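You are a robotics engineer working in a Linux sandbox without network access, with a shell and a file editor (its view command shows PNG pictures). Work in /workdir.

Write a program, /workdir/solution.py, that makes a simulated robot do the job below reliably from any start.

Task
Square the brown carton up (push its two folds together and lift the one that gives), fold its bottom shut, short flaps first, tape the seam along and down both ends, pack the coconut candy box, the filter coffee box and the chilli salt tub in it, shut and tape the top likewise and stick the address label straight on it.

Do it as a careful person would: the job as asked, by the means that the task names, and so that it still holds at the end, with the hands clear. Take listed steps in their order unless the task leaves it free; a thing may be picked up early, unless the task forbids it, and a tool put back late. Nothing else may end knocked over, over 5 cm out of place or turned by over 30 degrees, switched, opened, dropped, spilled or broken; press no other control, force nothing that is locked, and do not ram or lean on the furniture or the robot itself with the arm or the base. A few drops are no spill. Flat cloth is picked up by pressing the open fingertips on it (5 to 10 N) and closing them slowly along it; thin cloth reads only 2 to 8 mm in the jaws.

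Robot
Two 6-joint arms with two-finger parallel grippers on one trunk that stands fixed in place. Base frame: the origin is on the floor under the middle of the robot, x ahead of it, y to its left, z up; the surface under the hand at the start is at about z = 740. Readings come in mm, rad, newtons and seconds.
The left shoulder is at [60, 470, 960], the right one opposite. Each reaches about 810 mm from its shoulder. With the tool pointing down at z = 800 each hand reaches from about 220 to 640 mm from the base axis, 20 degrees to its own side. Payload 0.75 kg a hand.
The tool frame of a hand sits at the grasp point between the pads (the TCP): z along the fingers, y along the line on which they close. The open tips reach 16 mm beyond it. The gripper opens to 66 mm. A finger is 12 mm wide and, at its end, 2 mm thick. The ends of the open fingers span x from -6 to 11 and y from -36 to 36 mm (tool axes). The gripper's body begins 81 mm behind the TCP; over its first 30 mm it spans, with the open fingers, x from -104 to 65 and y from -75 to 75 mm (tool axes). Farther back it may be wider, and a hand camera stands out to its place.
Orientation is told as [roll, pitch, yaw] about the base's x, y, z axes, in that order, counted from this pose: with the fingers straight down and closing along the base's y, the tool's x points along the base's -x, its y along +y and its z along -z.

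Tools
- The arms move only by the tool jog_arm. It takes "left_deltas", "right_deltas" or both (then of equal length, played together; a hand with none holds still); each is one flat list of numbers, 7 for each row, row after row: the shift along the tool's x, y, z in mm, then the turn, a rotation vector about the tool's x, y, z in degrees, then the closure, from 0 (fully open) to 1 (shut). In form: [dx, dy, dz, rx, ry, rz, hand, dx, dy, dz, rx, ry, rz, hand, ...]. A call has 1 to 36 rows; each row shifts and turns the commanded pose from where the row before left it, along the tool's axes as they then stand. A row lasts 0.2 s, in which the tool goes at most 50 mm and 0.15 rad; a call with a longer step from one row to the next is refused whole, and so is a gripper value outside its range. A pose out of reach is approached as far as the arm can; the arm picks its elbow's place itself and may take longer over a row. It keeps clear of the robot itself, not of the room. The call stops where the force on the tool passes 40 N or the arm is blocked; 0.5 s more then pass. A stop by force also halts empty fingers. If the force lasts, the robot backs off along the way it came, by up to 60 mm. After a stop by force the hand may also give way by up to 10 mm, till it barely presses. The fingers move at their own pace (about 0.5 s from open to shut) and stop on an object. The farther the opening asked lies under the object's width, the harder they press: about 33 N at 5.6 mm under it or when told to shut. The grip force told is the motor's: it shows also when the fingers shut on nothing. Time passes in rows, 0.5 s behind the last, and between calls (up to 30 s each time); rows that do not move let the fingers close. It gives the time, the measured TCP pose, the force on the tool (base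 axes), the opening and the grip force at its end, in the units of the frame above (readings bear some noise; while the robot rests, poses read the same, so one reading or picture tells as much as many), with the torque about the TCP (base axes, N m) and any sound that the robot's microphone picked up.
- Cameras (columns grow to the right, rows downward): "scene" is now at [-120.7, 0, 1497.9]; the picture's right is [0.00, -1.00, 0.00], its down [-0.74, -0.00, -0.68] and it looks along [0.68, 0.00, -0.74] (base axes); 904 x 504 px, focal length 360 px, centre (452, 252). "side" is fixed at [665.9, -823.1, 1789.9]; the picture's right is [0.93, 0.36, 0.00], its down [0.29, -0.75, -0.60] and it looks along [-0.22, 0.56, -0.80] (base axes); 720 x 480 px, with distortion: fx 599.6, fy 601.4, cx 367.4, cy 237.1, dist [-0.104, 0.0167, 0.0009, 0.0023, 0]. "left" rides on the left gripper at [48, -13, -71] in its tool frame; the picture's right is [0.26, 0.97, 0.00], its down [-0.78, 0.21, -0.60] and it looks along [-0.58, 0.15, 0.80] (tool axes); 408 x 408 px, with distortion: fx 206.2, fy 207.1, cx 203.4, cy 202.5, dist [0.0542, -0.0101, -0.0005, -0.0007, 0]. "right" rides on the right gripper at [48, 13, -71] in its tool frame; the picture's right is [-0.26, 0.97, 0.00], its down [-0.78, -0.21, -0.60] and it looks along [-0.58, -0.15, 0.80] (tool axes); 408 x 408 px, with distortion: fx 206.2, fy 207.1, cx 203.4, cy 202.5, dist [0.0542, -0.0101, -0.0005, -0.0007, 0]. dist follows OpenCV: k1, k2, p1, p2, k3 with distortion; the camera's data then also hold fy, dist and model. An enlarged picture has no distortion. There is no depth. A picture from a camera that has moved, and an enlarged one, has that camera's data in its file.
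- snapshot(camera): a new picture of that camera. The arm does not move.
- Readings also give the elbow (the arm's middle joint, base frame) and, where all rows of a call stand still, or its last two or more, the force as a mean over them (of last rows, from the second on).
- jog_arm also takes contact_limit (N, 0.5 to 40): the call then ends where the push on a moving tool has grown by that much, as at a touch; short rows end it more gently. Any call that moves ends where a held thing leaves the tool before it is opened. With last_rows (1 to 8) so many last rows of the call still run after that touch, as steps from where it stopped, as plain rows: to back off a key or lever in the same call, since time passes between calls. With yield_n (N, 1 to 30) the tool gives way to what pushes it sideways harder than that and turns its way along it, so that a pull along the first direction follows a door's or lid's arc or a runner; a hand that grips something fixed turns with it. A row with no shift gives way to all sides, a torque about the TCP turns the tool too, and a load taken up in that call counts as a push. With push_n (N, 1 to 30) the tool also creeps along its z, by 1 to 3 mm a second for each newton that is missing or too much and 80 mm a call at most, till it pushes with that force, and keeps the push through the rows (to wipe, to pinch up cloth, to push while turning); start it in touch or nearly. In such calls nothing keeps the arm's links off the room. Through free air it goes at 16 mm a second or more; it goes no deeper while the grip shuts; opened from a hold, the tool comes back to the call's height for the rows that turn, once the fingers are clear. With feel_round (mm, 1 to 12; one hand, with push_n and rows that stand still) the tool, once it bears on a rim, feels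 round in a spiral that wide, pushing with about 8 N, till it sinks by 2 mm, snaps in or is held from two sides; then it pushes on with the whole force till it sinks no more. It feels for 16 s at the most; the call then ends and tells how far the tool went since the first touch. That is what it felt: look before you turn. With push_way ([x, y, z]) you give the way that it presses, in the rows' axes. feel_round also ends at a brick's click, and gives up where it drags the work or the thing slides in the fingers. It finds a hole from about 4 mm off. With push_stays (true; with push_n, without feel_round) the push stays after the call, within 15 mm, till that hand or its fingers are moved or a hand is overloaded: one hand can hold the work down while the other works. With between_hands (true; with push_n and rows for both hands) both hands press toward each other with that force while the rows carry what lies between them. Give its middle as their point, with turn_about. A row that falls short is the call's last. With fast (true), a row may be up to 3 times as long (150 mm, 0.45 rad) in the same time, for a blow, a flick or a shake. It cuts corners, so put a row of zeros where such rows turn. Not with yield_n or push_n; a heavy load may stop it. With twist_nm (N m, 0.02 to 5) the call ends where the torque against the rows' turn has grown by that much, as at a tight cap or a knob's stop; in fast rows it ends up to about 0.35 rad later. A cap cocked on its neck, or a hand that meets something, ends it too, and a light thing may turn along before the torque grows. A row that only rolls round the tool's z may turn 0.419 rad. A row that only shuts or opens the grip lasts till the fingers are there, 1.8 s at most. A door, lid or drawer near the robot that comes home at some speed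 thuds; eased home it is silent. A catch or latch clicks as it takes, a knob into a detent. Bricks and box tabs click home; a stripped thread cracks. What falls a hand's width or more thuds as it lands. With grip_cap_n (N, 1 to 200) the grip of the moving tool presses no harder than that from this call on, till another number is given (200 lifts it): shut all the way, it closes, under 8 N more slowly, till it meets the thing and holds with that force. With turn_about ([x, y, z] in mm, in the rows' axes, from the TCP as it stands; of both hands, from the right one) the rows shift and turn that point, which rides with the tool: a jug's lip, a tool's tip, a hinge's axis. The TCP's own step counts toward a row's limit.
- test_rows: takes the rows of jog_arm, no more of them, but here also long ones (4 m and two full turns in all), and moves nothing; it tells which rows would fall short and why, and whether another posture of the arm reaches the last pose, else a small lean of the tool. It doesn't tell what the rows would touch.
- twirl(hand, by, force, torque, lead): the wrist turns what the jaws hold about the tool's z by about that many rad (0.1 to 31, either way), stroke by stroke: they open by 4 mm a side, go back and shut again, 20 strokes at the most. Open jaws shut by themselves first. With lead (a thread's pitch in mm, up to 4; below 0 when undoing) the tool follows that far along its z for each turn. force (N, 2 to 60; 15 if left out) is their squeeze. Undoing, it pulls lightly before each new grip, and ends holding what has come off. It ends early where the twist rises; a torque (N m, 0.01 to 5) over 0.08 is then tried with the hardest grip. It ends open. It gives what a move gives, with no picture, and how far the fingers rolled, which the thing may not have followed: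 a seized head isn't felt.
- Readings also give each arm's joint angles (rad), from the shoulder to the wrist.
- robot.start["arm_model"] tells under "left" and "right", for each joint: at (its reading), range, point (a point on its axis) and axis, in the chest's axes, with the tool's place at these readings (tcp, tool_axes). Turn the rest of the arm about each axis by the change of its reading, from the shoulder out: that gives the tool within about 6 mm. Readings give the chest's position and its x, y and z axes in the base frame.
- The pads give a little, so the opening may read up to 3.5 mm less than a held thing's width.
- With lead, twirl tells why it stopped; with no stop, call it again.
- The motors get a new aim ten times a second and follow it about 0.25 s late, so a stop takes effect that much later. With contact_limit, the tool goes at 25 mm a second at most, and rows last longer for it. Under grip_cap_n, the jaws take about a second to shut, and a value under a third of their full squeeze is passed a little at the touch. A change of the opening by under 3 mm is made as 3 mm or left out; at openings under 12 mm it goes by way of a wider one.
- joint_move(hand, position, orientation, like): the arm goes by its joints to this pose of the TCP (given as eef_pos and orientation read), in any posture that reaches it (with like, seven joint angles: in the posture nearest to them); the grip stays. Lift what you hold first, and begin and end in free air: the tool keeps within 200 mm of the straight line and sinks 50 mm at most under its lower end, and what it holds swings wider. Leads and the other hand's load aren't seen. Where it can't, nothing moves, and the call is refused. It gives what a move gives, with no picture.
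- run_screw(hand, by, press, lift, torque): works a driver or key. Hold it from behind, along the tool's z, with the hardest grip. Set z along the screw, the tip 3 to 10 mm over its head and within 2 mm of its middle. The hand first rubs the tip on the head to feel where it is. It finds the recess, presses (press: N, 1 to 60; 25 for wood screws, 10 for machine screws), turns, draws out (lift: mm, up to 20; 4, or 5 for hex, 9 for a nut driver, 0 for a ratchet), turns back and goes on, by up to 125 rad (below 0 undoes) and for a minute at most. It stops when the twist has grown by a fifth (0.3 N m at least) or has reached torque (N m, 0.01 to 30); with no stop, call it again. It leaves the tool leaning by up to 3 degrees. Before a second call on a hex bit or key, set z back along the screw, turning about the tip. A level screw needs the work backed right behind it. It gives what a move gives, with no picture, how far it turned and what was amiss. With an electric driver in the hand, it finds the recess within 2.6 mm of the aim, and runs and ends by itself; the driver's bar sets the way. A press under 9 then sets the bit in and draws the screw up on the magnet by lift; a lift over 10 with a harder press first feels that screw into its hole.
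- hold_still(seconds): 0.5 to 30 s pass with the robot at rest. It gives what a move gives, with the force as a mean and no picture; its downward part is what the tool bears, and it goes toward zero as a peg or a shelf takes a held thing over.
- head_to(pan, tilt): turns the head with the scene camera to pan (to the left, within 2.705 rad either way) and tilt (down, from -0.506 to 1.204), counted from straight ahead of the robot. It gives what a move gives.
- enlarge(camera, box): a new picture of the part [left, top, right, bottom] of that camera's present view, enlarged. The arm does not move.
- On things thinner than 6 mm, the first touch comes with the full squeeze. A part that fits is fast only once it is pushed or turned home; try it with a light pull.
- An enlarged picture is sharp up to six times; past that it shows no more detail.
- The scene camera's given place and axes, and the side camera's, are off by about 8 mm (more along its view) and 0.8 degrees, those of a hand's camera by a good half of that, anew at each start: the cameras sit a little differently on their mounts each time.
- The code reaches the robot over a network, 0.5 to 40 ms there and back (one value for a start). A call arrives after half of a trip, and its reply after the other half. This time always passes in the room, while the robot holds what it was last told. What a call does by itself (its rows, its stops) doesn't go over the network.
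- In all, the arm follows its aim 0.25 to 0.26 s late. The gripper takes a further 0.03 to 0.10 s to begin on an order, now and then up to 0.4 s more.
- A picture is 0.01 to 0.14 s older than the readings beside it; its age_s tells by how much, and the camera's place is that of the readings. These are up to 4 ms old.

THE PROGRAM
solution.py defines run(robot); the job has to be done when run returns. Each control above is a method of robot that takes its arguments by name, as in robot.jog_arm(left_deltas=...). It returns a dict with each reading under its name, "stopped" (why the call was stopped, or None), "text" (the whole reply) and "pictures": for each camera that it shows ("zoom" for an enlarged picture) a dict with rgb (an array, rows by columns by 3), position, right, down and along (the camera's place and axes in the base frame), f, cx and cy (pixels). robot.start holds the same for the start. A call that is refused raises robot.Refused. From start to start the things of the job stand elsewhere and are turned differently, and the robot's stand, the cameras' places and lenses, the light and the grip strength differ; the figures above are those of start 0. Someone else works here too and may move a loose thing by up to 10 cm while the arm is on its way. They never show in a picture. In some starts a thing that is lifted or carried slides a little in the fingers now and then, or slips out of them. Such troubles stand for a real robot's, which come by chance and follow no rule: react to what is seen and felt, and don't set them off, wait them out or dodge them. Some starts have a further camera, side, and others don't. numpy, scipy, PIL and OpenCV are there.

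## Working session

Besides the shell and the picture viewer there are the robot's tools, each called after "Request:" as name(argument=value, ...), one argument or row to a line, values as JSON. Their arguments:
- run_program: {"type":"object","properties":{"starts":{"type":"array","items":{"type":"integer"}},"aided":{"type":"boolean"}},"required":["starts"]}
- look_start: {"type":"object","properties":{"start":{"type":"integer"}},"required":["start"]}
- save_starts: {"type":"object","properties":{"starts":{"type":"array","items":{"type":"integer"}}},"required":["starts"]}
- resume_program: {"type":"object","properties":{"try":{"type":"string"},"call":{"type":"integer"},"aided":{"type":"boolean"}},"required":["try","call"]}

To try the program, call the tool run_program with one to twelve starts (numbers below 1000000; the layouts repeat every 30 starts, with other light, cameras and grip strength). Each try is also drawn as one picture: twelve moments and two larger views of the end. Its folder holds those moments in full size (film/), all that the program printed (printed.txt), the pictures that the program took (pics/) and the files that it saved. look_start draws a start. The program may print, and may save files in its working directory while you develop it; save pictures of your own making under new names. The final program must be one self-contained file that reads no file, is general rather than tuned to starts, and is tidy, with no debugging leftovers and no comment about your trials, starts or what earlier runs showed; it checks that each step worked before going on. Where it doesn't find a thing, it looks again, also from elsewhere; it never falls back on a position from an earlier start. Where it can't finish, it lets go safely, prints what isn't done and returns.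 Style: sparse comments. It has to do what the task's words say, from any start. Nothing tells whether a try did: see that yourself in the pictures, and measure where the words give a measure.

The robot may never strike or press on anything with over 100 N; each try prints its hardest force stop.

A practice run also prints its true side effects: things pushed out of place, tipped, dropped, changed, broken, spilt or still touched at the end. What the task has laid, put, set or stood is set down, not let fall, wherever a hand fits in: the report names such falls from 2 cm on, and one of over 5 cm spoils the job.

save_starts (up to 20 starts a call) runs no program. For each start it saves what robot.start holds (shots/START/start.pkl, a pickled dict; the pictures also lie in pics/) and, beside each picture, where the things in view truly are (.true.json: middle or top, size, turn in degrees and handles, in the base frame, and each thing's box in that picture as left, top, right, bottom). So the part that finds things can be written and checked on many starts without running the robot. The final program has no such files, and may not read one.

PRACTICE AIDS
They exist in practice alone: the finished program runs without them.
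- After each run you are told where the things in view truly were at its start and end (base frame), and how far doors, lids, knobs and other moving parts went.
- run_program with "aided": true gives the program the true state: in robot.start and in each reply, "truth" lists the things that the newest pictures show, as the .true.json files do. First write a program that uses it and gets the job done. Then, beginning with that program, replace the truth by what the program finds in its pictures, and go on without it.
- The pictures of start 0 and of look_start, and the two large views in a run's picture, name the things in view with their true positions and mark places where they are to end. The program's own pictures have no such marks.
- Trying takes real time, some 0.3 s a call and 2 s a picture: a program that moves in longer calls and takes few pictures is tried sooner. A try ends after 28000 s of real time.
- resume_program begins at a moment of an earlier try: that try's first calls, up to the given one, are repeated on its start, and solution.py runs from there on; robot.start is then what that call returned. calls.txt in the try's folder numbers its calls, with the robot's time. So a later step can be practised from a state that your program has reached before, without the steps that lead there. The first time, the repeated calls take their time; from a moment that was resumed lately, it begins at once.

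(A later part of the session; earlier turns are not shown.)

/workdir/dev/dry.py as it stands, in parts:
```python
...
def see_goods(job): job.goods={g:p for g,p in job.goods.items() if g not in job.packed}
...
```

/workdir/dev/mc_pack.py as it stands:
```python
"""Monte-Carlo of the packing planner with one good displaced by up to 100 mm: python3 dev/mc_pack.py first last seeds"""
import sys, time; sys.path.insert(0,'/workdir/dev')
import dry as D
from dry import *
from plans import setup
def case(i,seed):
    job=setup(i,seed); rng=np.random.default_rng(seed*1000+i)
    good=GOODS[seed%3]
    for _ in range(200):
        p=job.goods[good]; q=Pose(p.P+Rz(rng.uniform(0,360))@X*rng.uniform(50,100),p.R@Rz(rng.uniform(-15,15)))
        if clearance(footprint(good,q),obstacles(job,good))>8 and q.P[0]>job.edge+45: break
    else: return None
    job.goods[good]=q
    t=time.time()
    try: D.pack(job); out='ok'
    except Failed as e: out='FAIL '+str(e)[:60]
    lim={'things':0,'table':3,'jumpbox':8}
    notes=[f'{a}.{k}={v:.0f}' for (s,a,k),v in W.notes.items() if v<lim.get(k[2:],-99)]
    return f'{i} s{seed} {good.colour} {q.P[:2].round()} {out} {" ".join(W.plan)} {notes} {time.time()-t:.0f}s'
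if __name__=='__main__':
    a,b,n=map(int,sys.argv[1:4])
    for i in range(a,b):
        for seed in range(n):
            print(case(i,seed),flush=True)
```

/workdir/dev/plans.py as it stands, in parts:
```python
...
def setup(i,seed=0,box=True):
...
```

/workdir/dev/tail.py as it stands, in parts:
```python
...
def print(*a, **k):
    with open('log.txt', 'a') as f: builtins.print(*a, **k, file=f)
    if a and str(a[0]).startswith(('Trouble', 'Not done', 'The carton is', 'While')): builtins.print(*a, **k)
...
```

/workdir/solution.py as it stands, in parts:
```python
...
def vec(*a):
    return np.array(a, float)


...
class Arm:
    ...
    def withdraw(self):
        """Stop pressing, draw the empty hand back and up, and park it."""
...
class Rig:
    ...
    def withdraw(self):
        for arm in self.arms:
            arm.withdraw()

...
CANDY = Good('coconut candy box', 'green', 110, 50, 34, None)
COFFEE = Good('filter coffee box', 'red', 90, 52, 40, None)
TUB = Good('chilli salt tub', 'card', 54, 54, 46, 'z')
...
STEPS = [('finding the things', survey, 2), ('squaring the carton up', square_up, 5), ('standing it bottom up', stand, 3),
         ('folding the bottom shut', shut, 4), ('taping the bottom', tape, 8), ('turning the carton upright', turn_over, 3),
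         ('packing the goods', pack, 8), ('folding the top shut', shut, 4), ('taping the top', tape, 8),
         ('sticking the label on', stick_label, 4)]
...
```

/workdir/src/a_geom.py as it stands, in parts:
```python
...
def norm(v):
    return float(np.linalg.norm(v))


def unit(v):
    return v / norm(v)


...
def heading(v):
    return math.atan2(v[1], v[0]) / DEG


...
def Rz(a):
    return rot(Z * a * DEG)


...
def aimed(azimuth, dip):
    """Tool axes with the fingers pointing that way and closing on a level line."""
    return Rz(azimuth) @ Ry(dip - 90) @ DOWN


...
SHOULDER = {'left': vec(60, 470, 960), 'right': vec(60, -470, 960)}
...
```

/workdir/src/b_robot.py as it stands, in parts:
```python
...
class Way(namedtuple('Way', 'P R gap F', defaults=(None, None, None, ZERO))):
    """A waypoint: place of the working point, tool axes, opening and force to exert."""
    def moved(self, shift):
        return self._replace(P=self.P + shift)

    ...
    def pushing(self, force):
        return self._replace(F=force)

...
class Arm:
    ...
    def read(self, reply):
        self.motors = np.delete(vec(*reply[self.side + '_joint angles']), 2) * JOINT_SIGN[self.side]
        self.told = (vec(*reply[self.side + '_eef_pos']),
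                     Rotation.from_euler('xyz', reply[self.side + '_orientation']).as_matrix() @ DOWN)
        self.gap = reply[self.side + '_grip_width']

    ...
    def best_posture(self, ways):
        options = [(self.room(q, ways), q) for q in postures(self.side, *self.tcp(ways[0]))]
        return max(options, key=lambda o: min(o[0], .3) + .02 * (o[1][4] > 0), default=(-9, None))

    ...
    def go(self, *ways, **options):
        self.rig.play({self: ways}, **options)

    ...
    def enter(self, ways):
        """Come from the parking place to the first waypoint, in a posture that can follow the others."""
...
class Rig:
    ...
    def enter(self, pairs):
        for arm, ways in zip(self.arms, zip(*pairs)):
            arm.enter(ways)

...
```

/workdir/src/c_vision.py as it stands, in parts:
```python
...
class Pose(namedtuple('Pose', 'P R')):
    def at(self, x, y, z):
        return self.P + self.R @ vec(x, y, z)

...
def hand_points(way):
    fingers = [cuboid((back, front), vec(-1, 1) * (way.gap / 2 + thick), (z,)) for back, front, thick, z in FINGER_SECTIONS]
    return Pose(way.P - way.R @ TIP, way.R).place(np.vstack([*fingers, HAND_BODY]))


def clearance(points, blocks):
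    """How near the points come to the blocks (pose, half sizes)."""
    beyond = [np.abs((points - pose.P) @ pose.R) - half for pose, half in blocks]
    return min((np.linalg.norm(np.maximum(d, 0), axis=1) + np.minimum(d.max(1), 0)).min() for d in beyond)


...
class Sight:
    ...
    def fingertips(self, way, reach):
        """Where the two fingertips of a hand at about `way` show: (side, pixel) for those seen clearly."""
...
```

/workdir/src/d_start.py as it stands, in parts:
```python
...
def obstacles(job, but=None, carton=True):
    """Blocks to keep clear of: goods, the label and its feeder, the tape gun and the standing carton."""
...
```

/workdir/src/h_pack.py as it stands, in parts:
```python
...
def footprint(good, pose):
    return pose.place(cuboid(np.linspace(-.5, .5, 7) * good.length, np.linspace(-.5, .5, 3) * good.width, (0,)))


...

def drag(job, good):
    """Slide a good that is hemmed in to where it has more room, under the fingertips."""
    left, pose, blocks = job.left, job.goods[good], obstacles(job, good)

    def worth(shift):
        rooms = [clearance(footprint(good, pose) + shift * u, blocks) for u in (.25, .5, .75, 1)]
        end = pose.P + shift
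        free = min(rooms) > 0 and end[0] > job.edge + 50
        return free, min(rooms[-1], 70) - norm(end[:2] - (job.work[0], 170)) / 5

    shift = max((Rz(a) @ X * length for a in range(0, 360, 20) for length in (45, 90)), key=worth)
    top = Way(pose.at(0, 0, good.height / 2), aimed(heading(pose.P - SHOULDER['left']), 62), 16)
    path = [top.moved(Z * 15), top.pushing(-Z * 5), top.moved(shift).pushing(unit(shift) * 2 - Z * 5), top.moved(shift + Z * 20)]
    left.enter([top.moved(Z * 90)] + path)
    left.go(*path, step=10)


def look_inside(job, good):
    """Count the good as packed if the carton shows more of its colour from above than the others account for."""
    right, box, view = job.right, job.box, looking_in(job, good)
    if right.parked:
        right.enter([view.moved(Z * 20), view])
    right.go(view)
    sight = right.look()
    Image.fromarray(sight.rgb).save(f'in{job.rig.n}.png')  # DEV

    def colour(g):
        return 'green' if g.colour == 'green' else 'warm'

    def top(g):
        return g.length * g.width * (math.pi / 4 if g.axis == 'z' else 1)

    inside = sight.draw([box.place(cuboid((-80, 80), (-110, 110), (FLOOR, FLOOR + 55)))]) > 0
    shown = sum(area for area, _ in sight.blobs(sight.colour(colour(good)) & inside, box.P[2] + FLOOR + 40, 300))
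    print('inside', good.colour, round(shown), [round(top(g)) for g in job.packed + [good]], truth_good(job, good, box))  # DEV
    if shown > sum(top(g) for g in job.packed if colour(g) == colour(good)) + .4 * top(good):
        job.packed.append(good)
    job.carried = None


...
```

View /workdir/v/m.png

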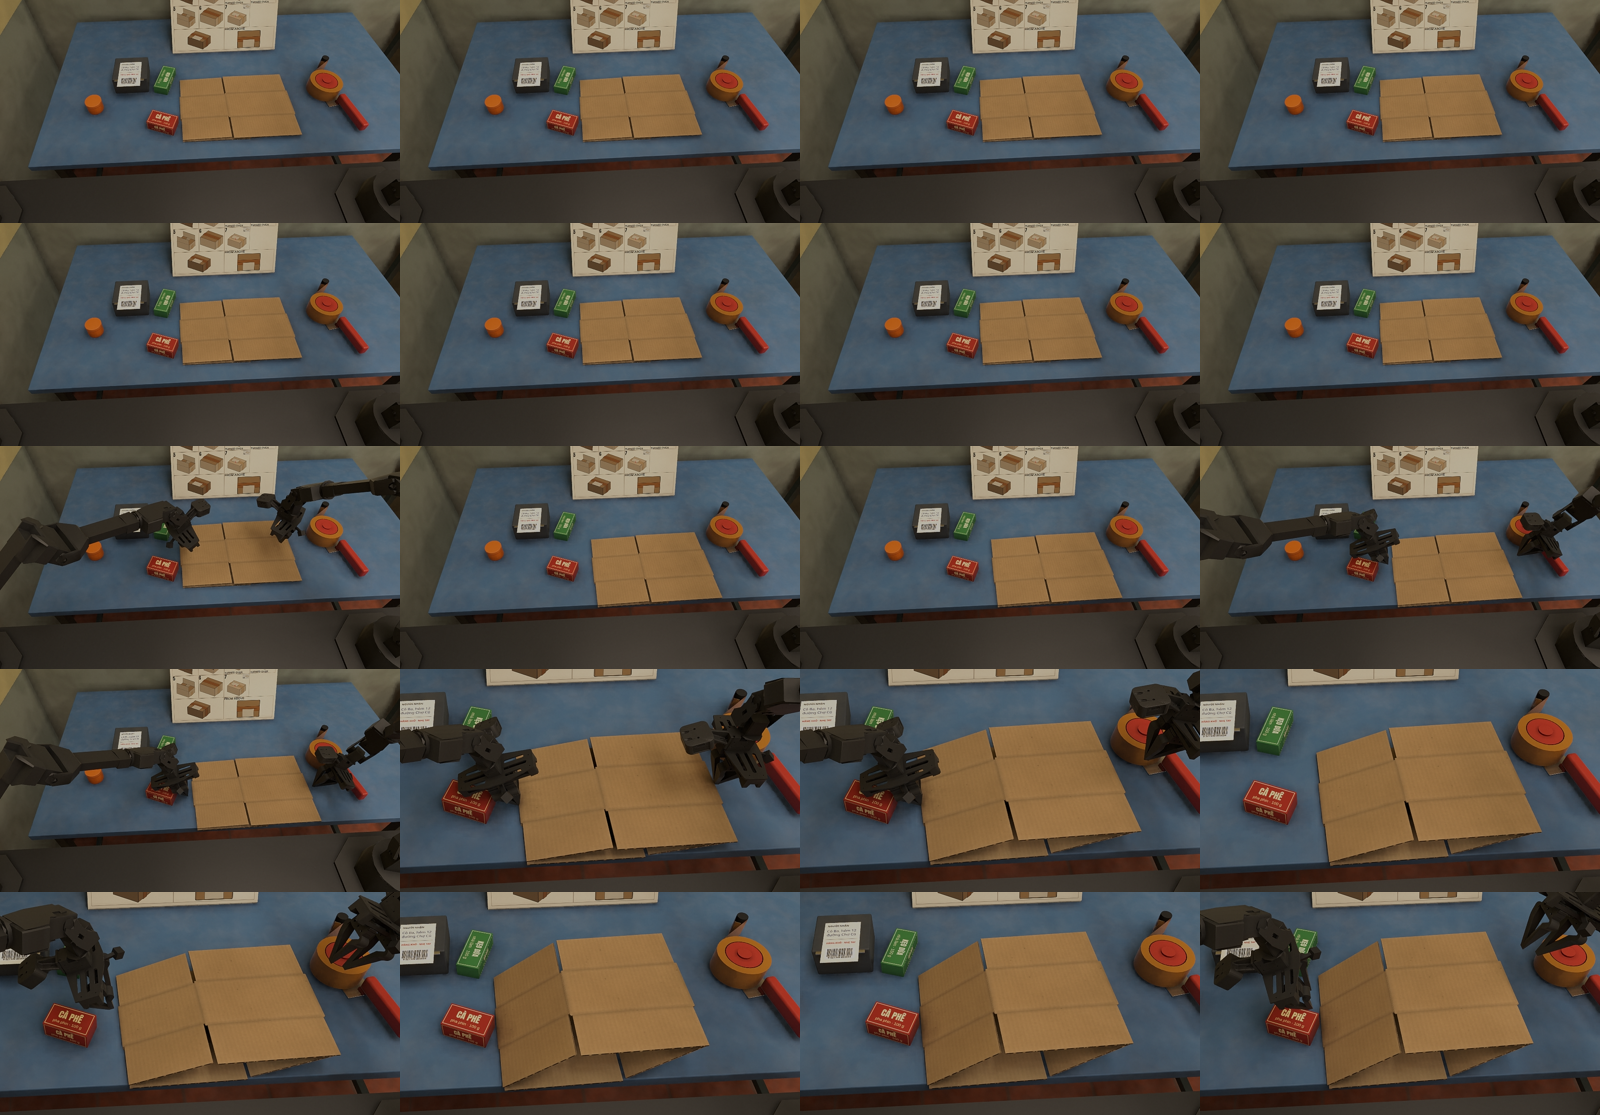

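```bash
cd /workdir && python3 - <<'EOF'
import re
p='src/h_pack.py'; s=open(p).read()
a=s.index('def drag(job, good):'); b=s.index('def look_inside')
s=s[:a]+'''def drag(job, good):
    """Slide a good that is hemmed in or far off to where it has more room, under the fingertips."""
    left, pose, blocks = job.left, job.goods[good], obstacles(job, good)

    def worth(shift):
        rooms = [clearance(footprint(good, pose) + shift * u, blocks) for u in (.25, .5, .75, 1)]
        end = pose.P + shift
        free = min(rooms) > 0 and end[0] > job.edge + 50
        return free, min(rooms[-1], 70) - norm(end[:2] - (job.work[0], 170)) / 5

    def stroke(dip, turn):
        top = Way(pose.at(0, 0, good.height / 2), aimed(heading(pose.P - SHOULDER['left']) + turn, dip), 16)
        return [top.moved(Z * 90), top.moved(Z * 15), top.pushing(-Z * 5),
                top.moved(shift).pushing(unit(shift) * 2 - Z * 5), top.moved(shift + Z * 20)]

    def ease(path):
        return min(left.best_posture(path)[0], .04), min(5, *(clearance(hand_points(way), blocks) for way in path))

    shift = max((Rz(a) @ X * length for a in range(0, 360, 20) for length in (45, 90)), key=worth)
    path = max((stroke(dip, turn) for dip in (62, 52, 44, 36) for turn in (0, 20, -20)), key=ease)
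    print('drag', good.colour, pose.P.round(), shift.round(), ease(path), np.degrees(np.arcsin(-path[0].R[2, 2])).round(), round(heading(path[0].R[:, 2])))  # DEV
    left.enter(path)
    left.go(*path[1:], step=10)


'''+s[b:]
open(p,'w').write(s)
EOF
(timeout 560 python3 dev/mc_pack.py 0 15 24 > /tmp/mc_a.txt 2>&1 &) ; timeout 560 python3 dev/mc_pack.py 15 30 24 > /tmp/mc_b.txt 2>&1; sleep 5; cat /tmp/mc_a.txt /tmp/mc_b.txt | wc -l; grep -h -c "drag" /tmp/mc_a.txt /tmp/mc_b.txt;  grep -h -E "FAIL|\['" /tmp/mc_a.txt /tmp/mc_b.txt | cut -c1-250
```

```text
720
7
59
4 s0 green [500. 138.] ok lgreen rgreen lred rred lcard rcard ['pick.l-things=-2'] 1s
4 s1 red [389.  93.] ok lgreen rgreen lred rred lcard rcard ['pick.l-things=-1'] 1s
4 s2 card [382. 263.] ok lgreen rgreen lred rred lcard rcard ['pick.l-things=-0'] 1s
4 s4 red [380.  85.] ok lgreen rgreen lred rred lcard rcard ['pick.l-things=-0'] 1s
4 s5 card [487. 350.] ok lgreen rgreen lred rred lcard rcard ['pick.l-things=-0'] 1s
4 s7 red [333. 102.] ok lgreen rgreen lred rred lcard rcard ['pick.l-things=-2'] 1s
4 s8 card [397. 377.] ok lgreen rgreen lred rred lcard rcard ['pick.l-things=-0'] 1s
4 s10 red [387. 111.] ok lgreen rgreen lred rred lcard rcard ['pick.l-things=-0'] 1s
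4 s11 card [431. 367.] ok lgreen rgreen lred rred lcard rcard ['pick.l-things=-0'] 1s
4 s13 red [347.  96.] ok lgreen rgreen lred rred lcard rcard ['pick.l-things=-2'] 1s
4 s14 card [443. 406.] ok lgreen rgreen lred rred lcard rcard ['pick.l-things=-0'] 1s
4 s16 red [395. 233.] ok lgreen rgreen lred rred lcard rcard ['pick.l-things=-0'] 1s
4 s17 card [334. 321.] ok lgreen rgreen lred rred lcard rcard ['pick.l-things=-0'] 1s
4 s19 red [334. 103.] ok lgreen rgreen lred rred lcard rcard ['pick.l-things=-0'] 1s
4 s20 card [376. 246.] ok lgreen rgreen lred rred lcard rcard ['pick.l-things=-0'] 1s
4 s22 red [345. 243.] ok lgreen rgreen lred rred lcard rcard ['pick.l-things=-0'] 1s
4 s23 card [351. 340.] ok lgreen rgreen lred rred lcard rcard ['pick.l-things=-0'] 1s
19 s0 green [614.  69.] ok lred rred rcard draggreen draggreen rgreen ['drag.l-things=-7'] 1s
22 s16 red [508. -13.] ok rgreen lred rred lcard rcard ['pick/jump.l-jumpbox=6'] 1s
26 s9 green [661.  38.] ok rred lcard rcard draggreen draggreen lgreen rgreen ['drag.l-things=-12'] 1s
26 s18 green [607. -53.] FAIL the left arm has no way through [[607.0, -53.0, 864.0], [607 rred lcard rcard draggreen [] 1s
26 s21 green [623. -33.] FAIL the left arm has no way through [[623.0, -33.0, 864.0], [623 rred lcard rcard draggreen [] 1s
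```

```bash
cd /workdir && cat mk3.sh; sed -n 1,80p dev/tail.py; cat dev/stray.py | head -40
```

```text
#!/bin/bash
# dev build: ./mk3.sh [extra files]   (lines ending '# FINAL' are left out)
cat src/[a-z]_*.py dev/tail.py "$@" | sed 's/^.*# FINAL$//' > solution.py
python3 -c "import solution"


# ================================================================ DEV
import pickle, glob, time, traceback
from PIL import Image
np.set_printoptions(linewidth=200, formatter={'float': lambda v: f'{v:.4g}' if abs(v) > .005 else '0'})
TRUTH = {}
LAST = 99
TRIES = 5
_call = Rig.call
def _counted(self, tool, **k):
    self.n = getattr(self, 'n', 0) + 1
    r = _call(self, tool, **k)
    self.t = r.get('time', getattr(self, 't', 0))
    for t in r.get('truth') or []: TRUTH[t['name'].replace('brown carton ', '')] = t
    if r.get('stopped'): print('STOP', self.n, r['stopped'][:130])
    if 'as far as the arm can' in r.get('text', ''): print('SHORT', self.n, r['text'].split('as far as the arm can')[1][:100])
    for l in r.get('text', '').split('\n'):
        if 'heard' in l.lower(): self.heard = getattr(self, 'heard', []) + [l[7:70]]
    for h in SHOULDER:
        if h + '_wrist_force' in r: getattr(self, h).F = vec(*r[h + '_wrist_force'])
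    return r
Rig.call = _counted
def truth(job):
    if 'truth' in job.rig.robot.start: job.rig.call('snapshot', camera='scene')
    return TRUTH
def truth_lying(job):
    T = truth(job)
    if 'brown carton' not in T: return ''
    c = T['brown carton']; return f"| true {c['centre']} {c['yaw'] + 90} tilt {c['tilt']} wall {T['left wall']['now']}"
def truth_box(job):
    T = truth(job)
    if not {'brown carton', 'left wall', 'right wall'} <= set(T): return ''
    c = T['brown carton']; P = (vec(*T['left wall']['centre']) + vec(*T['right wall']['centre'])) / 2
    f = lambda e: [round(T.get(f'{n} {e} flap', {'now': -99})['now']) for n in ('back', 'left', 'front', 'right')]
    return f"| true {P.round()} {wrap(c['yaw'] + 90, 180)} tilt {c['tilt']} wall {T['left wall']['now']} bot {f('bottom')} top {f('top')}"
def lags(job):
    h = getattr(job.rig, 'heard', []); job.rig.heard = []
    return ' '.join(f"{a.side[0]} {(a.now.P - a.goal.P).round()} F{a.F.round()} w{a.gap:.0f}" for a in job.rig.arms) + (f' {h}' if h else '')
def compare(job):
    T = truth(job); out = []
    for n, p in [(g.name, p) for g, p in job.goods.items()] + [('red tape gun', job.gun_home), ('address label', job.label)]:
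        if n in T: out.append(f"{n.split()[1]} {(p.P - T[n]['centre'])[:2].round(1)} {wrap(heading(p.R[:, 0]) - T[n]['yaw'], 90):.1f}")
    print('errors', *out, 'work', job.work)
def shot(job, name, P=None, size=420, side=True):
    P = vec(380, -220, 840) if P is None else P
    Image.fromarray(job.rig.look(P, size).rgb).save(name + 'c.png')
    c = SIDE.get('c')
    if c and side:
        s = Sight(dict(c, rgb=None), np.zeros(6)); u = s.project(P); h = vec(1.5, 1) * size * s.scale(P) / 2
        box = np.r_[np.maximum(u - h, 0), np.minimum(u + h, (720, 480))]
        Image.fromarray(job.rig.call('enlarge', camera='side', box=[int(v) for v in box])['pictures']['zoom']['rgb']).save(name + 'i.png')
SIDE = {}
def plain(v):
    if isinstance(v, Pose): return ('@pose', v.P, v.R)
    if isinstance(v, Way): return ('@way', *v)
    if isinstance(v, Good): return ('@good', *v)
    if isinstance(v, Sight): return ('@sight', dict(v.picture, rgb=v.rgb[..., :0]))
    if isinstance(v, list): return [plain(x) for x in v]
    if isinstance(v, dict): return {plain(k): plain(x) for k, x in v.items()}
    return v
def unplain(v):
    if isinstance(v, tuple) and v and isinstance(v[0], str):
        if v[0] == '@pose': return Pose(*v[1:])
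        if v[0] == '@way': return Way(*v[1:])
        if v[0] == '@good': return Good(*v[1:])
        if v[0] == '@sight': return Sight(v[1], np.zeros(6))
    if isinstance(v, list): return [unplain(x) for x in v]
    if isinstance(v, dict): return {unplain(k): unplain(x) for k, x in v.items()}
    return v
def objs(job): return job, job.rig, job.left, job.right
def mark(job, name):
    job.rig.wait(.5)
    st = [plain({k: v for k, v in o.__dict__.items() if k not in ('rig', 'robot', 'left', 'right', 'arms')}) for o in objs(job)]
    with open('state2.pkl', 'ab') as f: pickle.dump((job.rig.t, np.r_[job.left.motors, job.right.motors], st, TRUTH, SIDE), f)
    print('MARK', name, job.rig.n, 't', round(job.rig.t))
def restore(job):
    import os
    t = job.rig.robot.start['time']; key = np.r_[job.left.motors, job.right.motors]; found = []
    for fn in sorted(glob.glob('../*_' + os.getcwd().split('_')[-1] + '/state2.pkl'), reverse=True)[:12]:
import os
_n=int(os.getcwd().split('start')[-1]) if 'start' in os.getcwd() else 999
if _n<100:
    if _n%3!=1: SLOTS[COFFEE.name]=Slot(32,-46,0,-14,0)
    if _n%3!=0: SLOTS[TUB.name]=Slot(-49,-46,180,-14,0)
```

```bash
cd /workdir && cat > dev/far.py <<'EOF'

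import os
_n=int(os.getcwd().split('start')[-1]) if 'start' in os.getcwd() else 999
LAST=7
_FAR={26:(CANDY,vec(560,-45,0)),17:(CANDY,vec(605,15,0)),22:(COFFEE,vec(625,10,0)),28:(TUB,vec(615,-10,0))}
_pack=pack
def far_pack(job):
    if not job.tries and _n%30 in _FAR:
        good,goal=_FAR[_n%30]
        for _ in range(4):
            job.rig.withdraw(); see_goods(job); pose=job.goods[good]
            shift=(goal-pose.P)*vec(1,1,0)
            print('inject',good.colour,pose.P.round(),shift.round())
            if norm(shift)<20: break
            shift=shift/max(1,norm(shift)/90)
            top=Way(pose.at(0,0,good.height/2),aimed(heading(pose.P-SHOULDER['left']),46),16)
            path=[top.moved(Z*90),top.moved(Z*15),top.pushing(-Z*5),top.moved(shift).pushing(unit(shift)*2-Z*5),top.moved(shift+Z*20)]
            job.left.enter(path); job.left.go(*path[1:],step=10)
    _pack(job)
STEPS[6]=(STEPS[6][0],far_pack,STEPS[6][2])
EOF
./mk3.sh dev/far.py; python3 - <<'EOF'
import sys; sys.path.insert(0,'/workdir/dev')
from dry import *
from plans import setup
for i in (26,17,22,28):
    job=setup(i); print(i,{g.colour:p.P.round() for g,p in job.goods.items()},job.label.P.round())
EOF
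```

```text
26 {'green': array([573.,  41., 757.]), 'red': array([383.,  49., 760.]), 'card': array([466., 280., 763.])} [555. 160. 815.]
17 {'green': array([555.,  61., 757.]), 'red': array([400.,  81., 760.]), 'card': array([388., 233., 763.])} [572. 192. 815.]
22 {'green': array([384.,  58., 757.]), 'red': array([560.,  37., 760.]), 'card': array([381., 291., 763.])} [555. 160. 815.]
28 {'green': array([431., 154., 757.]), 'red': array([427., 369., 760.]), 'card': array([576.,  68., 763.])} [542. 268. 815.]
```

Request:
run_program(
  starts=[26,17,22,28],
)

```text
start 26: the program crashed; ended at 374 s after 247 calls; force stops 0; side effects: parcel gun is still touched; picture: runs/119_start26/film.png
truly, at the start (base frame, mm): coconut candy box middle [573.0, 41.0, 757.0], turned 162.0 degrees; brown carton inside top [405.0, -120.0, 823.0], turned -90.0 degrees; filter coffee box middle [383.0, 49.0, 760.0], turned -111.0 degrees; chilli salt tub middle [466.0, 280.0, 763.0], turned 131.0 degrees; address label middle [555.0, 160.0, 815.0], turned -90.0 degrees; brown carton back bottom flap middle [359.0, -280.0, 751.0], turned to 0.0 degrees (shut 90.0, open 0.0); brown carton front bottom flap middle [359.0, -120.0, 742.0], turned to 0.0 degrees (shut 90.0, open 0.0); brown carton left bottom flap middle [363.0, -90.0, 748.0], turned to 0.0 degrees (shut 90.0, open 0.0); brown carton back wall middle [450.0, -280.0, 751.0], turned to 178.0 degrees (shut 90.0, open 0.0); brown carton left wall middle [450.0, -90.0, 748.0], turned to 2.0 degrees (shut 90.0, open 0.0); brown carton right bottom flap middle [363.0, -310.0, 745.0], turned to -0.0 degrees (shut 90.0, open 0.0); brown carton right wall middle [450.0, -310.0, 745.0], turned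 to 2.0 degrees (shut 90.0, open 0.0); brown carton back top flap middle [541.0, -280.0, 751.0], turned to 0.0 degrees (shut 90.0, open 0.0); brown carton front top flap middle [541.0, -120.0, 742.0], turned to 0.0 degrees (shut 90.0, open 0.0); brown carton left top flap middle [537.0, -90.0, 748.0], turned to 0.0 degrees (shut 90.0, open 0.0); brown carton right top flap middle [538.0, -310.0, 745.0], turned to -0.0 degrees (shut 90.0, open 0.0)
truly, at the end (base frame, mm): brown carton middle [282.0, -215.0, 871.0], turned -92.0 degrees; coconut candy box middle [573.0, 41.0, 757.0], turned 162.0 degrees; brown carton inside top [364.0, -218.0, 916.0], turned -92.0 degrees; filter coffee box middle [384.0, 62.0, 760.0], turned -115.0 degrees; chilli salt tub middle [466.0, 280.0, 763.0], turned 131.0 degrees; address label middle [555.0, 160.0, 815.0], turned -90.0 degrees; red tape gun middle [472.0, -538.0, 771.0], turned 10.0 degrees; brown carton right top flap middle [360.0, -328.0, 784.0], turned to 0.0 degrees (shut 90.0, open 0.0); brown carton right wall middle [360.0, -328.0, 871.0], turned to 91.2 degrees (shut 90.0, open 0.0); brown carton right bottom flap middle [361.0, -288.0, 914.0], turned to 95.5 degrees (shut 90.0, open 0.0); brown carton back top flap middle [446.0, -217.0, 780.0], turned to 0.6 degrees (shut 90.0, open 0.0); brown carton front top flap middle [282.0, -215.0, 780.0], turned to 0.3 degrees (shut 90.0, open 0.0); brown carton back wall middle [446.0, -217.0, 871.0], turned to 88.8 degrees (shut 90.0, open 0.0); brown carton back bottom flap middle [405.0, -216.0, 922.0], turned to 90.3 degrees (shut 90.0, open 0.0); brown carton front bottom flap middle [323.0, -217.0, 922.0], turned to 90.3 degrees (shut 90.0, open 0.0)
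truly, parts that move: brown carton back bottom flap turns from 90 (shut) to 0 (open) degrees: 0 at the start, 0 to 90.8 on the way, 90.3 at the end; brown carton front bottom flap turns from 90 (shut) to 0 (open) degrees: 0 at the start, 0 to 90.3 on the way, 90.3 at the end; brown carton left bottom flap turns from 90 (shut) to 0 (open) degrees: 0 at the start, 0 to 106.5 on the way, 90 at the end; brown carton back wall turns from 90 (shut) to 0 (open) degrees: 178 at the start, 45 to 178 on the way, 88.8 at the end; brown carton left wall turns from 90 (shut) to 0 (open) degrees: 2 at the start, 2 to 135 on the way, 91.2 at the end; brown carton right bottom flap turns from 90 (shut) to 0 (open) degrees: -0 at the start, -0 to 159.5 on the way, 95.5 at the end; brown carton right wall turns from 90 (shut) to 0 (open) degrees: 2 at the start, 2 to 135 on the way, 91.2 at the end; brown carton back top flap turns from 90 (shut) to 0 (open) degrees: 0 at the start, -0.9 to 2.4 on the way, 0.6 at the end
Traceback (most recent call last):
  File "solution.py", line 2270, in run
    if not attempt(job, *step):
           ~~~~~~~^^^^^^^^^^^^
  File "solution.py", line 2255, in attempt
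    step(job)
    ~~~~^^^^^
  File "solution.py", line 1824, in tape
    put_gun_back(job)
    ~~~~~~~~~~~~^^^^^
  File "solution.py", line 1680, in put_gun_back
    print('laid', lags(job), truth_gun(job).P)  # DEV
                             ^^^^^^^^^^^^^^^^
AttributeError: 'NoneType' object has no attribute 'P'

start 17: the program crashed; ended at 386 s after 255 calls; force stops 0; side effects: parcel gun is still touched; picture: runs/119_start17/film.png
truly, at the start (base frame, mm): brown carton middle [408.0, -176.0, 742.0], turned -78.0 degrees; coconut candy box middle [555.0, 61.0, 757.0], turned -11.0 degrees; brown carton inside top [365.0, -186.0, 823.0], turned -78.0 degrees; filter coffee box middle [400.0, 81.0, 760.0], turned 79.0 degrees; chilli salt tub middle [388.0, 233.0, 763.0], turned 100.0 degrees; address label middle [572.0, 192.0, 815.0], turned -102.0 degrees; brown carton left wall middle [402.0, -147.0, 748.0], turned to 2.0 degrees (shut 90.0, open 0.0); brown carton left bottom flap middle [316.0, -165.0, 748.0], turned to 0.0 degrees (shut 90.0, open 0.0); brown carton front bottom flap middle [319.0, -195.0, 742.0], turned to 0.0 degrees (shut 90.0, open 0.0); brown carton left top flap middle [488.0, -129.0, 748.0], turned to 0.0 degrees (shut 90.0, open 0.0); brown carton front top flap middle [498.0, -157.0, 742.0], turned to 0.0 degrees (shut 90.0, open 0.0); brown carton back wall middle [441.0, -333.0, 751.0], turned to 178.0 degrees (shut 90.0, open 0.0); brown carton back bottom flap middle [352.0, -352.0, 751.0], turned to 0.0 degrees (shut 90.0, open 0.0); brown carton back top flap middle [531.0, -314.0, 751.0], turned to 0.0 degrees (shut 90.0, open 0.0); label feeder middle [598.0, 187.0, 777.0], turned -102.0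 degrees; red tape gun middle [533.0, -502.0, 769.0], turned 28.0 degrees
truly, at the end (base frame, mm): brown carton middle [284.0, -211.0, 871.0], turned -93.0 degrees; coconut candy box middle [555.0, 61.0, 757.0], turned -11.0 degrees; brown carton inside top [366.0, -215.0, 916.0], turned -93.0 degrees; filter coffee box middle [400.0, 81.0, 760.0], turned 79.0 degrees; chilli salt tub middle [388.0, 233.0, 763.0], turned 100.0 degrees; address label middle [572.0, 192.0, 815.0], turned -102.0 degrees; red tape gun middle [533.0, -502.0, 770.0], turned 28.0 degrees; brown carton right top flap middle [360.0, -325.0, 784.0], turned to -0.0 degrees (shut 90.0, open 0.0); brown carton right wall middle [361.0, -325.0, 871.0], turned to 91.1 degrees (shut 90.0, open 0.0); brown carton right bottom flap middle [362.0, -285.0, 914.0], turned to 96.5 degrees (shut 90.0, open 0.0); brown carton back top flap middle [448.0, -216.0, 780.0], turned to 0.8 degrees (shut 90.0, open 0.0); brown carton back wall middle [448.0, -216.0, 871.0], turned to 88.9 degrees (shut 90.0, open 0.0); brown carton back bottom flap middle [407.0, -214.0, 922.0], turned to 90.3 degrees (shut 90.0, open 0.0); brown carton front top flap middle [285.0, -211.0, 780.0], turned to 0.3 degrees (shut 90.0, open 0.0); brown carton front bottom flap middle [325.0, -213.0, 922.0], turned to 90.3 degrees (shut 90.0, open 0.0)
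truly, parts that move: brown carton left wall turns from 90 (shut) to 0 (open) degrees: 2 at the start, 2 to 135 on the way, 91.1 at the end; brown carton left bottom flap turns from 90 (shut) to 0 (open) degrees: 0 at the start, 0 to 106.2 on the way, 90 at the end; brown carton front bottom flap turns from 90 (shut) to 0 (open) degrees: 0 at the start, 0 to 90.3 on the way, 90.3 at the end; brown carton left top flap turns from 90 (shut) to 0 (open) degrees: 0 at the start, 0 to 0 on the way, 0 at the end; brown carton front top flap turns from 90 (shut) to 0 (open) degrees: 0 at the start, -1.4 to 0.6 on the way, 0.3 at the end; brown carton back wall turns from 90 (shut) to 0 (open) degrees: 178 at the start, 45 to 178 on the way, 88.9 at the end; brown carton back bottom flap turns from 90 (shut) to 0 (open) degrees: 0 at the start, 0 to 90.9 on the way, 90.3 at the end; brown carton back top flap turns from 90 (shut) to 0 (open) degrees: 0 at the start, -0.1 to 2.4 on the way, 0.8 at the end
Traceback (most recent call last):
  File "solution.py", line 2270, in run
    if not attempt(job, *step):
           ~~~~~~~^^^^^^^^^^^^
  File "solution.py", line 2255, in attempt
    step(job)
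    ~~~~^^^^^
  File "solution.py", line 1824, in tape
    put_gun_back(job)
    ~~~~~~~~~~~~^^^^^
  File "solution.py", line 1680, in put_gun_back
    print('laid', lags(job), truth_gun(job).P)  # DEV
                             ^^^^^^^^^^^^^^^^
AttributeError: 'NoneType' object has no attribute 'P'

start 22: the program crashed; ended at 376 s after 254 calls; force stops 0; side effects: parcel gun is still touched; picture: runs/119_start22/film.png
truly, at the start (base frame, mm): brown carton middle [450.0, -120.0, 742.0], turned -90.0 degrees; coconut candy box middle [384.0, 58.0, 757.0], turned 0.0 degrees; brown carton inside top [405.0, -120.0, 823.0], turned -90.0 degrees; filter coffee box middle [560.0, 37.0, 760.0], turned 5.0 degrees; chilli salt tub middle [381.0, 291.0, 763.0], turned -164.0 degrees; address label middle [555.0, 160.0, 815.0], turned -90.0 degrees; brown carton back bottom flap middle [359.0, -280.0, 751.0], turned to 0.0 degrees (shut 90.0, open 0.0); brown carton front bottom flap middle [359.0, -120.0, 742.0], turned to 0.0 degrees (shut 90.0, open 0.0); brown carton left bottom flap middle [363.0, -90.0, 748.0], turned to 0.0 degrees (shut 90.0, open 0.0); brown carton back wall middle [450.0, -280.0, 751.0], turned to 178.0 degrees (shut 90.0, open 0.0); brown carton right bottom flap middle [363.0, -310.0, 745.0], turned to -0.0 degrees (shut 90.0, open 0.0); brown carton left wall middle [450.0, -90.0, 748.0], turned to 2.0 degrees (shut 90.0, open 0.0); brown carton right wall middle [450.0, -310.0, 745.0], turned to 2.0 degrees (shut 90.0, open 0.0); brown carton back top flap middle [541.0, -280.0, 751.0], turned to 0.0 degrees (shut 90.0, open 0.0); brown carton front top flap middle [541.0, -120.0, 742.0], turned to 0.0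 degrees (shut 90.0, open 0.0); brown carton left top flap middle [537.0, -90.0, 748.0], turned to 0.0 degrees (shut 90.0, open 0.0)
truly, at the end (base frame, mm): brown carton middle [283.0, -215.0, 871.0], turned -93.0 degrees; coconut candy box middle [384.0, 58.0, 757.0], turned 0.0 degrees; brown carton inside top [364.0, -218.0, 916.0], turned -93.0 degrees; filter coffee box middle [560.0, 37.0, 760.0], turned 5.0 degrees; chilli salt tub middle [381.0, 291.0, 763.0], turned -164.0 degrees; address label middle [555.0, 160.0, 815.0], turned -90.0 degrees; red tape gun middle [471.0, -535.0, 770.0], turned 10.0 degrees; brown carton right top flap middle [359.0, -330.0, 784.0], turned to -0.0 degrees (shut 90.0, open 0.0); brown carton right wall middle [359.0, -330.0, 871.0], turned to 90.4 degrees (shut 90.0, open 0.0); brown carton right bottom flap middle [361.0, -289.0, 914.0], turned to 95.3 degrees (shut 90.0, open 0.0); brown carton back top flap middle [445.0, -221.0, 780.0], turned to 1.4 degrees (shut 90.0, open 0.0); brown carton back wall middle [446.0, -221.0, 871.0], turned to 89.6 degrees (shut 90.0, open 0.0); brown carton front top flap middle [282.0, -215.0, 780.0], turned to -0.4 degrees (shut 90.0, open 0.0); brown carton back bottom flap middle [405.0, -219.0, 922.0], turned to 90.3 degrees (shut 90.0, open 0.0); brown carton front bottom flap middle [323.0, -217.0, 922.0], turned to 90.3 degrees (shut 90.0, open 0.0); brown carton left bottom flap middle [368.0, -147.0, 918.0], turned to 90.0 degrees (shut 90.0, open 0.0)
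truly, parts that move: brown carton back bottom flap turns from 90 (shut) to 0 (open) degrees: 0 at the start, 0 to 90.7 on the way, 90.3 at the end; brown carton front bottom flap turns from 90 (shut) to 0 (open) degrees: 0 at the start, 0 to 90.3 on the way, 90.3 at the end; brown carton left bottom flap turns from 90 (shut) to 0 (open) degrees: 0 at the start, 0 to 107.6 on the way, 90 at the end; brown carton back wall turns from 90 (shut) to 0 (open) degrees: 178 at the start, 45 to 178 on the way, 89.6 at the end; brown carton right bottom flap turns from 90 (shut) to 0 (open) degrees: -0 at the start, -0 to 159.3 on the way, 95.3 at the end; brown carton left wall turns from 90 (shut) to 0 (open) degrees: 2 at the start, 2 to 135 on the way, 90.4 at the end; brown carton right wall turns from 90 (shut) to 0 (open) degrees: 2 at the start, 2 to 135 on the way, 90.4 at the end; brown carton back top flap turns from 90 (shut) to 0 (open) degrees: 0 at the start, -0.2 to 2.8 on the way, 1.4 at the end
Traceback (most recent call last):
  File "solution.py", line 2270, in run
    if not attempt(job, *step):
           ~~~~~~~^^^^^^^^^^^^
  File "solution.py", line 2255, in attempt
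    step(job)
    ~~~~^^^^^
  File "solution.py", line 1824, in tape
    put_gun_back(job)
    ~~~~~~~~~~~~^^^^^
  File "solution.py", line 1680, in put_gun_back
    print('laid', lags(job), truth_gun(job).P)  # DEV
                             ^^^^^^^^^^^^^^^^
AttributeError: 'NoneType' object has no attribute 'P'

start 28: the program crashed; ended at 379 s after 251 calls; force stops 0; side effects: parcel gun is still touched; picture: runs/119_start28/film.png
truly, at the start (base frame, mm): brown carton middle [366.0, -124.0, 742.0], turned -75.0 degrees; coconut candy box middle [431.0, 154.0, 757.0], turned 10.0 degrees; brown carton inside top [323.0, -135.0, 823.0], turned -75.0 degrees; filter coffee box middle [427.0, 369.0, 760.0], turned -156.0 degrees; chilli salt tub middle [576.0, 68.0, 763.0], turned 114.0 degrees; address label middle [542.0, 268.0, 815.0], turned -91.0 degrees; label feeder middle [568.0, 267.0, 777.0], turned -91.0 degrees; brown carton left bottom flap middle [274.0, -117.0, 748.0], turned to 0.0 degrees (shut 90.0, open 0.0); brown carton left wall middle [358.0, -95.0, 748.0], turned to 2.0 degrees (shut 90.0, open 0.0); brown carton front bottom flap middle [277.0, -147.0, 742.0], turned to 0.0 degrees (shut 90.0, open 0.0); brown carton left top flap middle [443.0, -73.0, 748.0], turned to 0.0 degrees (shut 90.0, open 0.0); brown carton back bottom flap middle [318.0, -302.0, 751.0], turned to 0.0 degrees (shut 90.0, open 0.0); brown carton back wall middle [406.0, -279.0, 751.0], turned to 178.0 degrees (shut 90.0, open 0.0); brown carton front top flap middle [454.0, -101.0, 742.0], turned to 0.0 degrees (shut 90.0, open 0.0); brown carton right bottom flap middle [329.0, -330.0, 745.0], turned to -0.0 degrees (shut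 90.0, open 0.0); brown carton back top flap middle [494.0, -256.0, 751.0], turned to 0.0 degrees (shut 90.0, open 0.0)
truly, at the end (base frame, mm): brown carton middle [282.0, -203.0, 871.0], turned -95.0 degrees; coconut candy box middle [431.0, 154.0, 757.0], turned 10.0 degrees; brown carton inside top [364.0, -209.0, 916.0], turned -95.0 degrees; filter coffee box middle [427.0, 369.0, 760.0], turned -156.0 degrees; chilli salt tub middle [576.0, 68.0, 763.0], turned 114.0 degrees; address label middle [542.0, 268.0, 815.0], turned -91.0 degrees; red tape gun middle [509.0, -489.0, 771.0], turned 3.0 degrees; brown carton right top flap middle [354.0, -318.0, 784.0], turned to 0.0 degrees (shut 90.0, open 0.0); brown carton right wall middle [355.0, -318.0, 871.0], turned to 91.7 degrees (shut 90.0, open 0.0); brown carton right bottom flap middle [357.0, -278.0, 914.0], turned to 96.4 degrees (shut 90.0, open 0.0); brown carton back top flap middle [445.0, -211.0, 780.0], turned to 1.1 degrees (shut 90.0, open 0.0); brown carton back wall middle [446.0, -211.0, 871.0], turned to 88.3 degrees (shut 90.0, open 0.0); brown carton back bottom flap middle [405.0, -208.0, 922.0], turned to 90.3 degrees (shut 90.0, open 0.0); brown carton front top flap middle [282.0, -203.0, 780.0], turned to -0.4 degrees (shut 90.0, open 0.0); brown carton front bottom flap middle [323.0, -206.0, 922.0], turned to 90.4 degrees (shut 90.0, open 0.0); brown carton left bottom flap middle [371.0, -136.0, 918.0], turned to 90.1 degrees (shut 90.0, open 0.0)
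truly, parts that move: brown carton left bottom flap turns from 90 (shut) to 0 (open) degrees: 0 at the start, 0 to 107 on the way, 90.1 at the end; brown carton left wall turns from 90 (shut) to 0 (open) degrees: 2 at the start, 2 to 135 on the way, 91.7 at the end; brown carton front bottom flap turns from 90 (shut) to 0 (open) degrees: 0 at the start, 0 to 90.4 on the way, 90.4 at the end; brown carton left top flap turns from 90 (shut) to 0 (open) degrees: 0 at the start, 0 to 0 on the way, -0 at the end; brown carton back bottom flap turns from 90 (shut) to 0 (open) degrees: 0 at the start, 0 to 90.8 on the way, 90.3 at the end; brown carton back wall turns from 90 (shut) to 0 (open) degrees: 178 at the start, 45 to 178 on the way, 88.3 at the end; brown carton front top flap turns from 90 (shut) to 0 (open) degrees: 0 at the start, -0.8 to 1.2 on the way, -0.4 at the end; brown carton right bottom flap turns from 90 (shut) to 0 (open) degrees: -0 at the start, -0 to 160.3 on the way, 96.4 at the end
Traceback (most recent call last):
  File "solution.py", line 2270, in run
    if not attempt(job, *step):
           ~~~~~~~^^^^^^^^^^^^
  File "solution.py", line 2255, in attempt
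    step(job)
    ~~~~^^^^^
  File "solution.py", line 1824, in tape
    put_gun_back(job)
    ~~~~~~~~~~~~^^^^^
  File "solution.py", line 1680, in put_gun_back
    print('laid', lags(job), truth_gun(job).P)  # DEV
                             ^^^^^^^^^^^^^^^^
AttributeError: 'NoneType' object has no attribute 'P'
```

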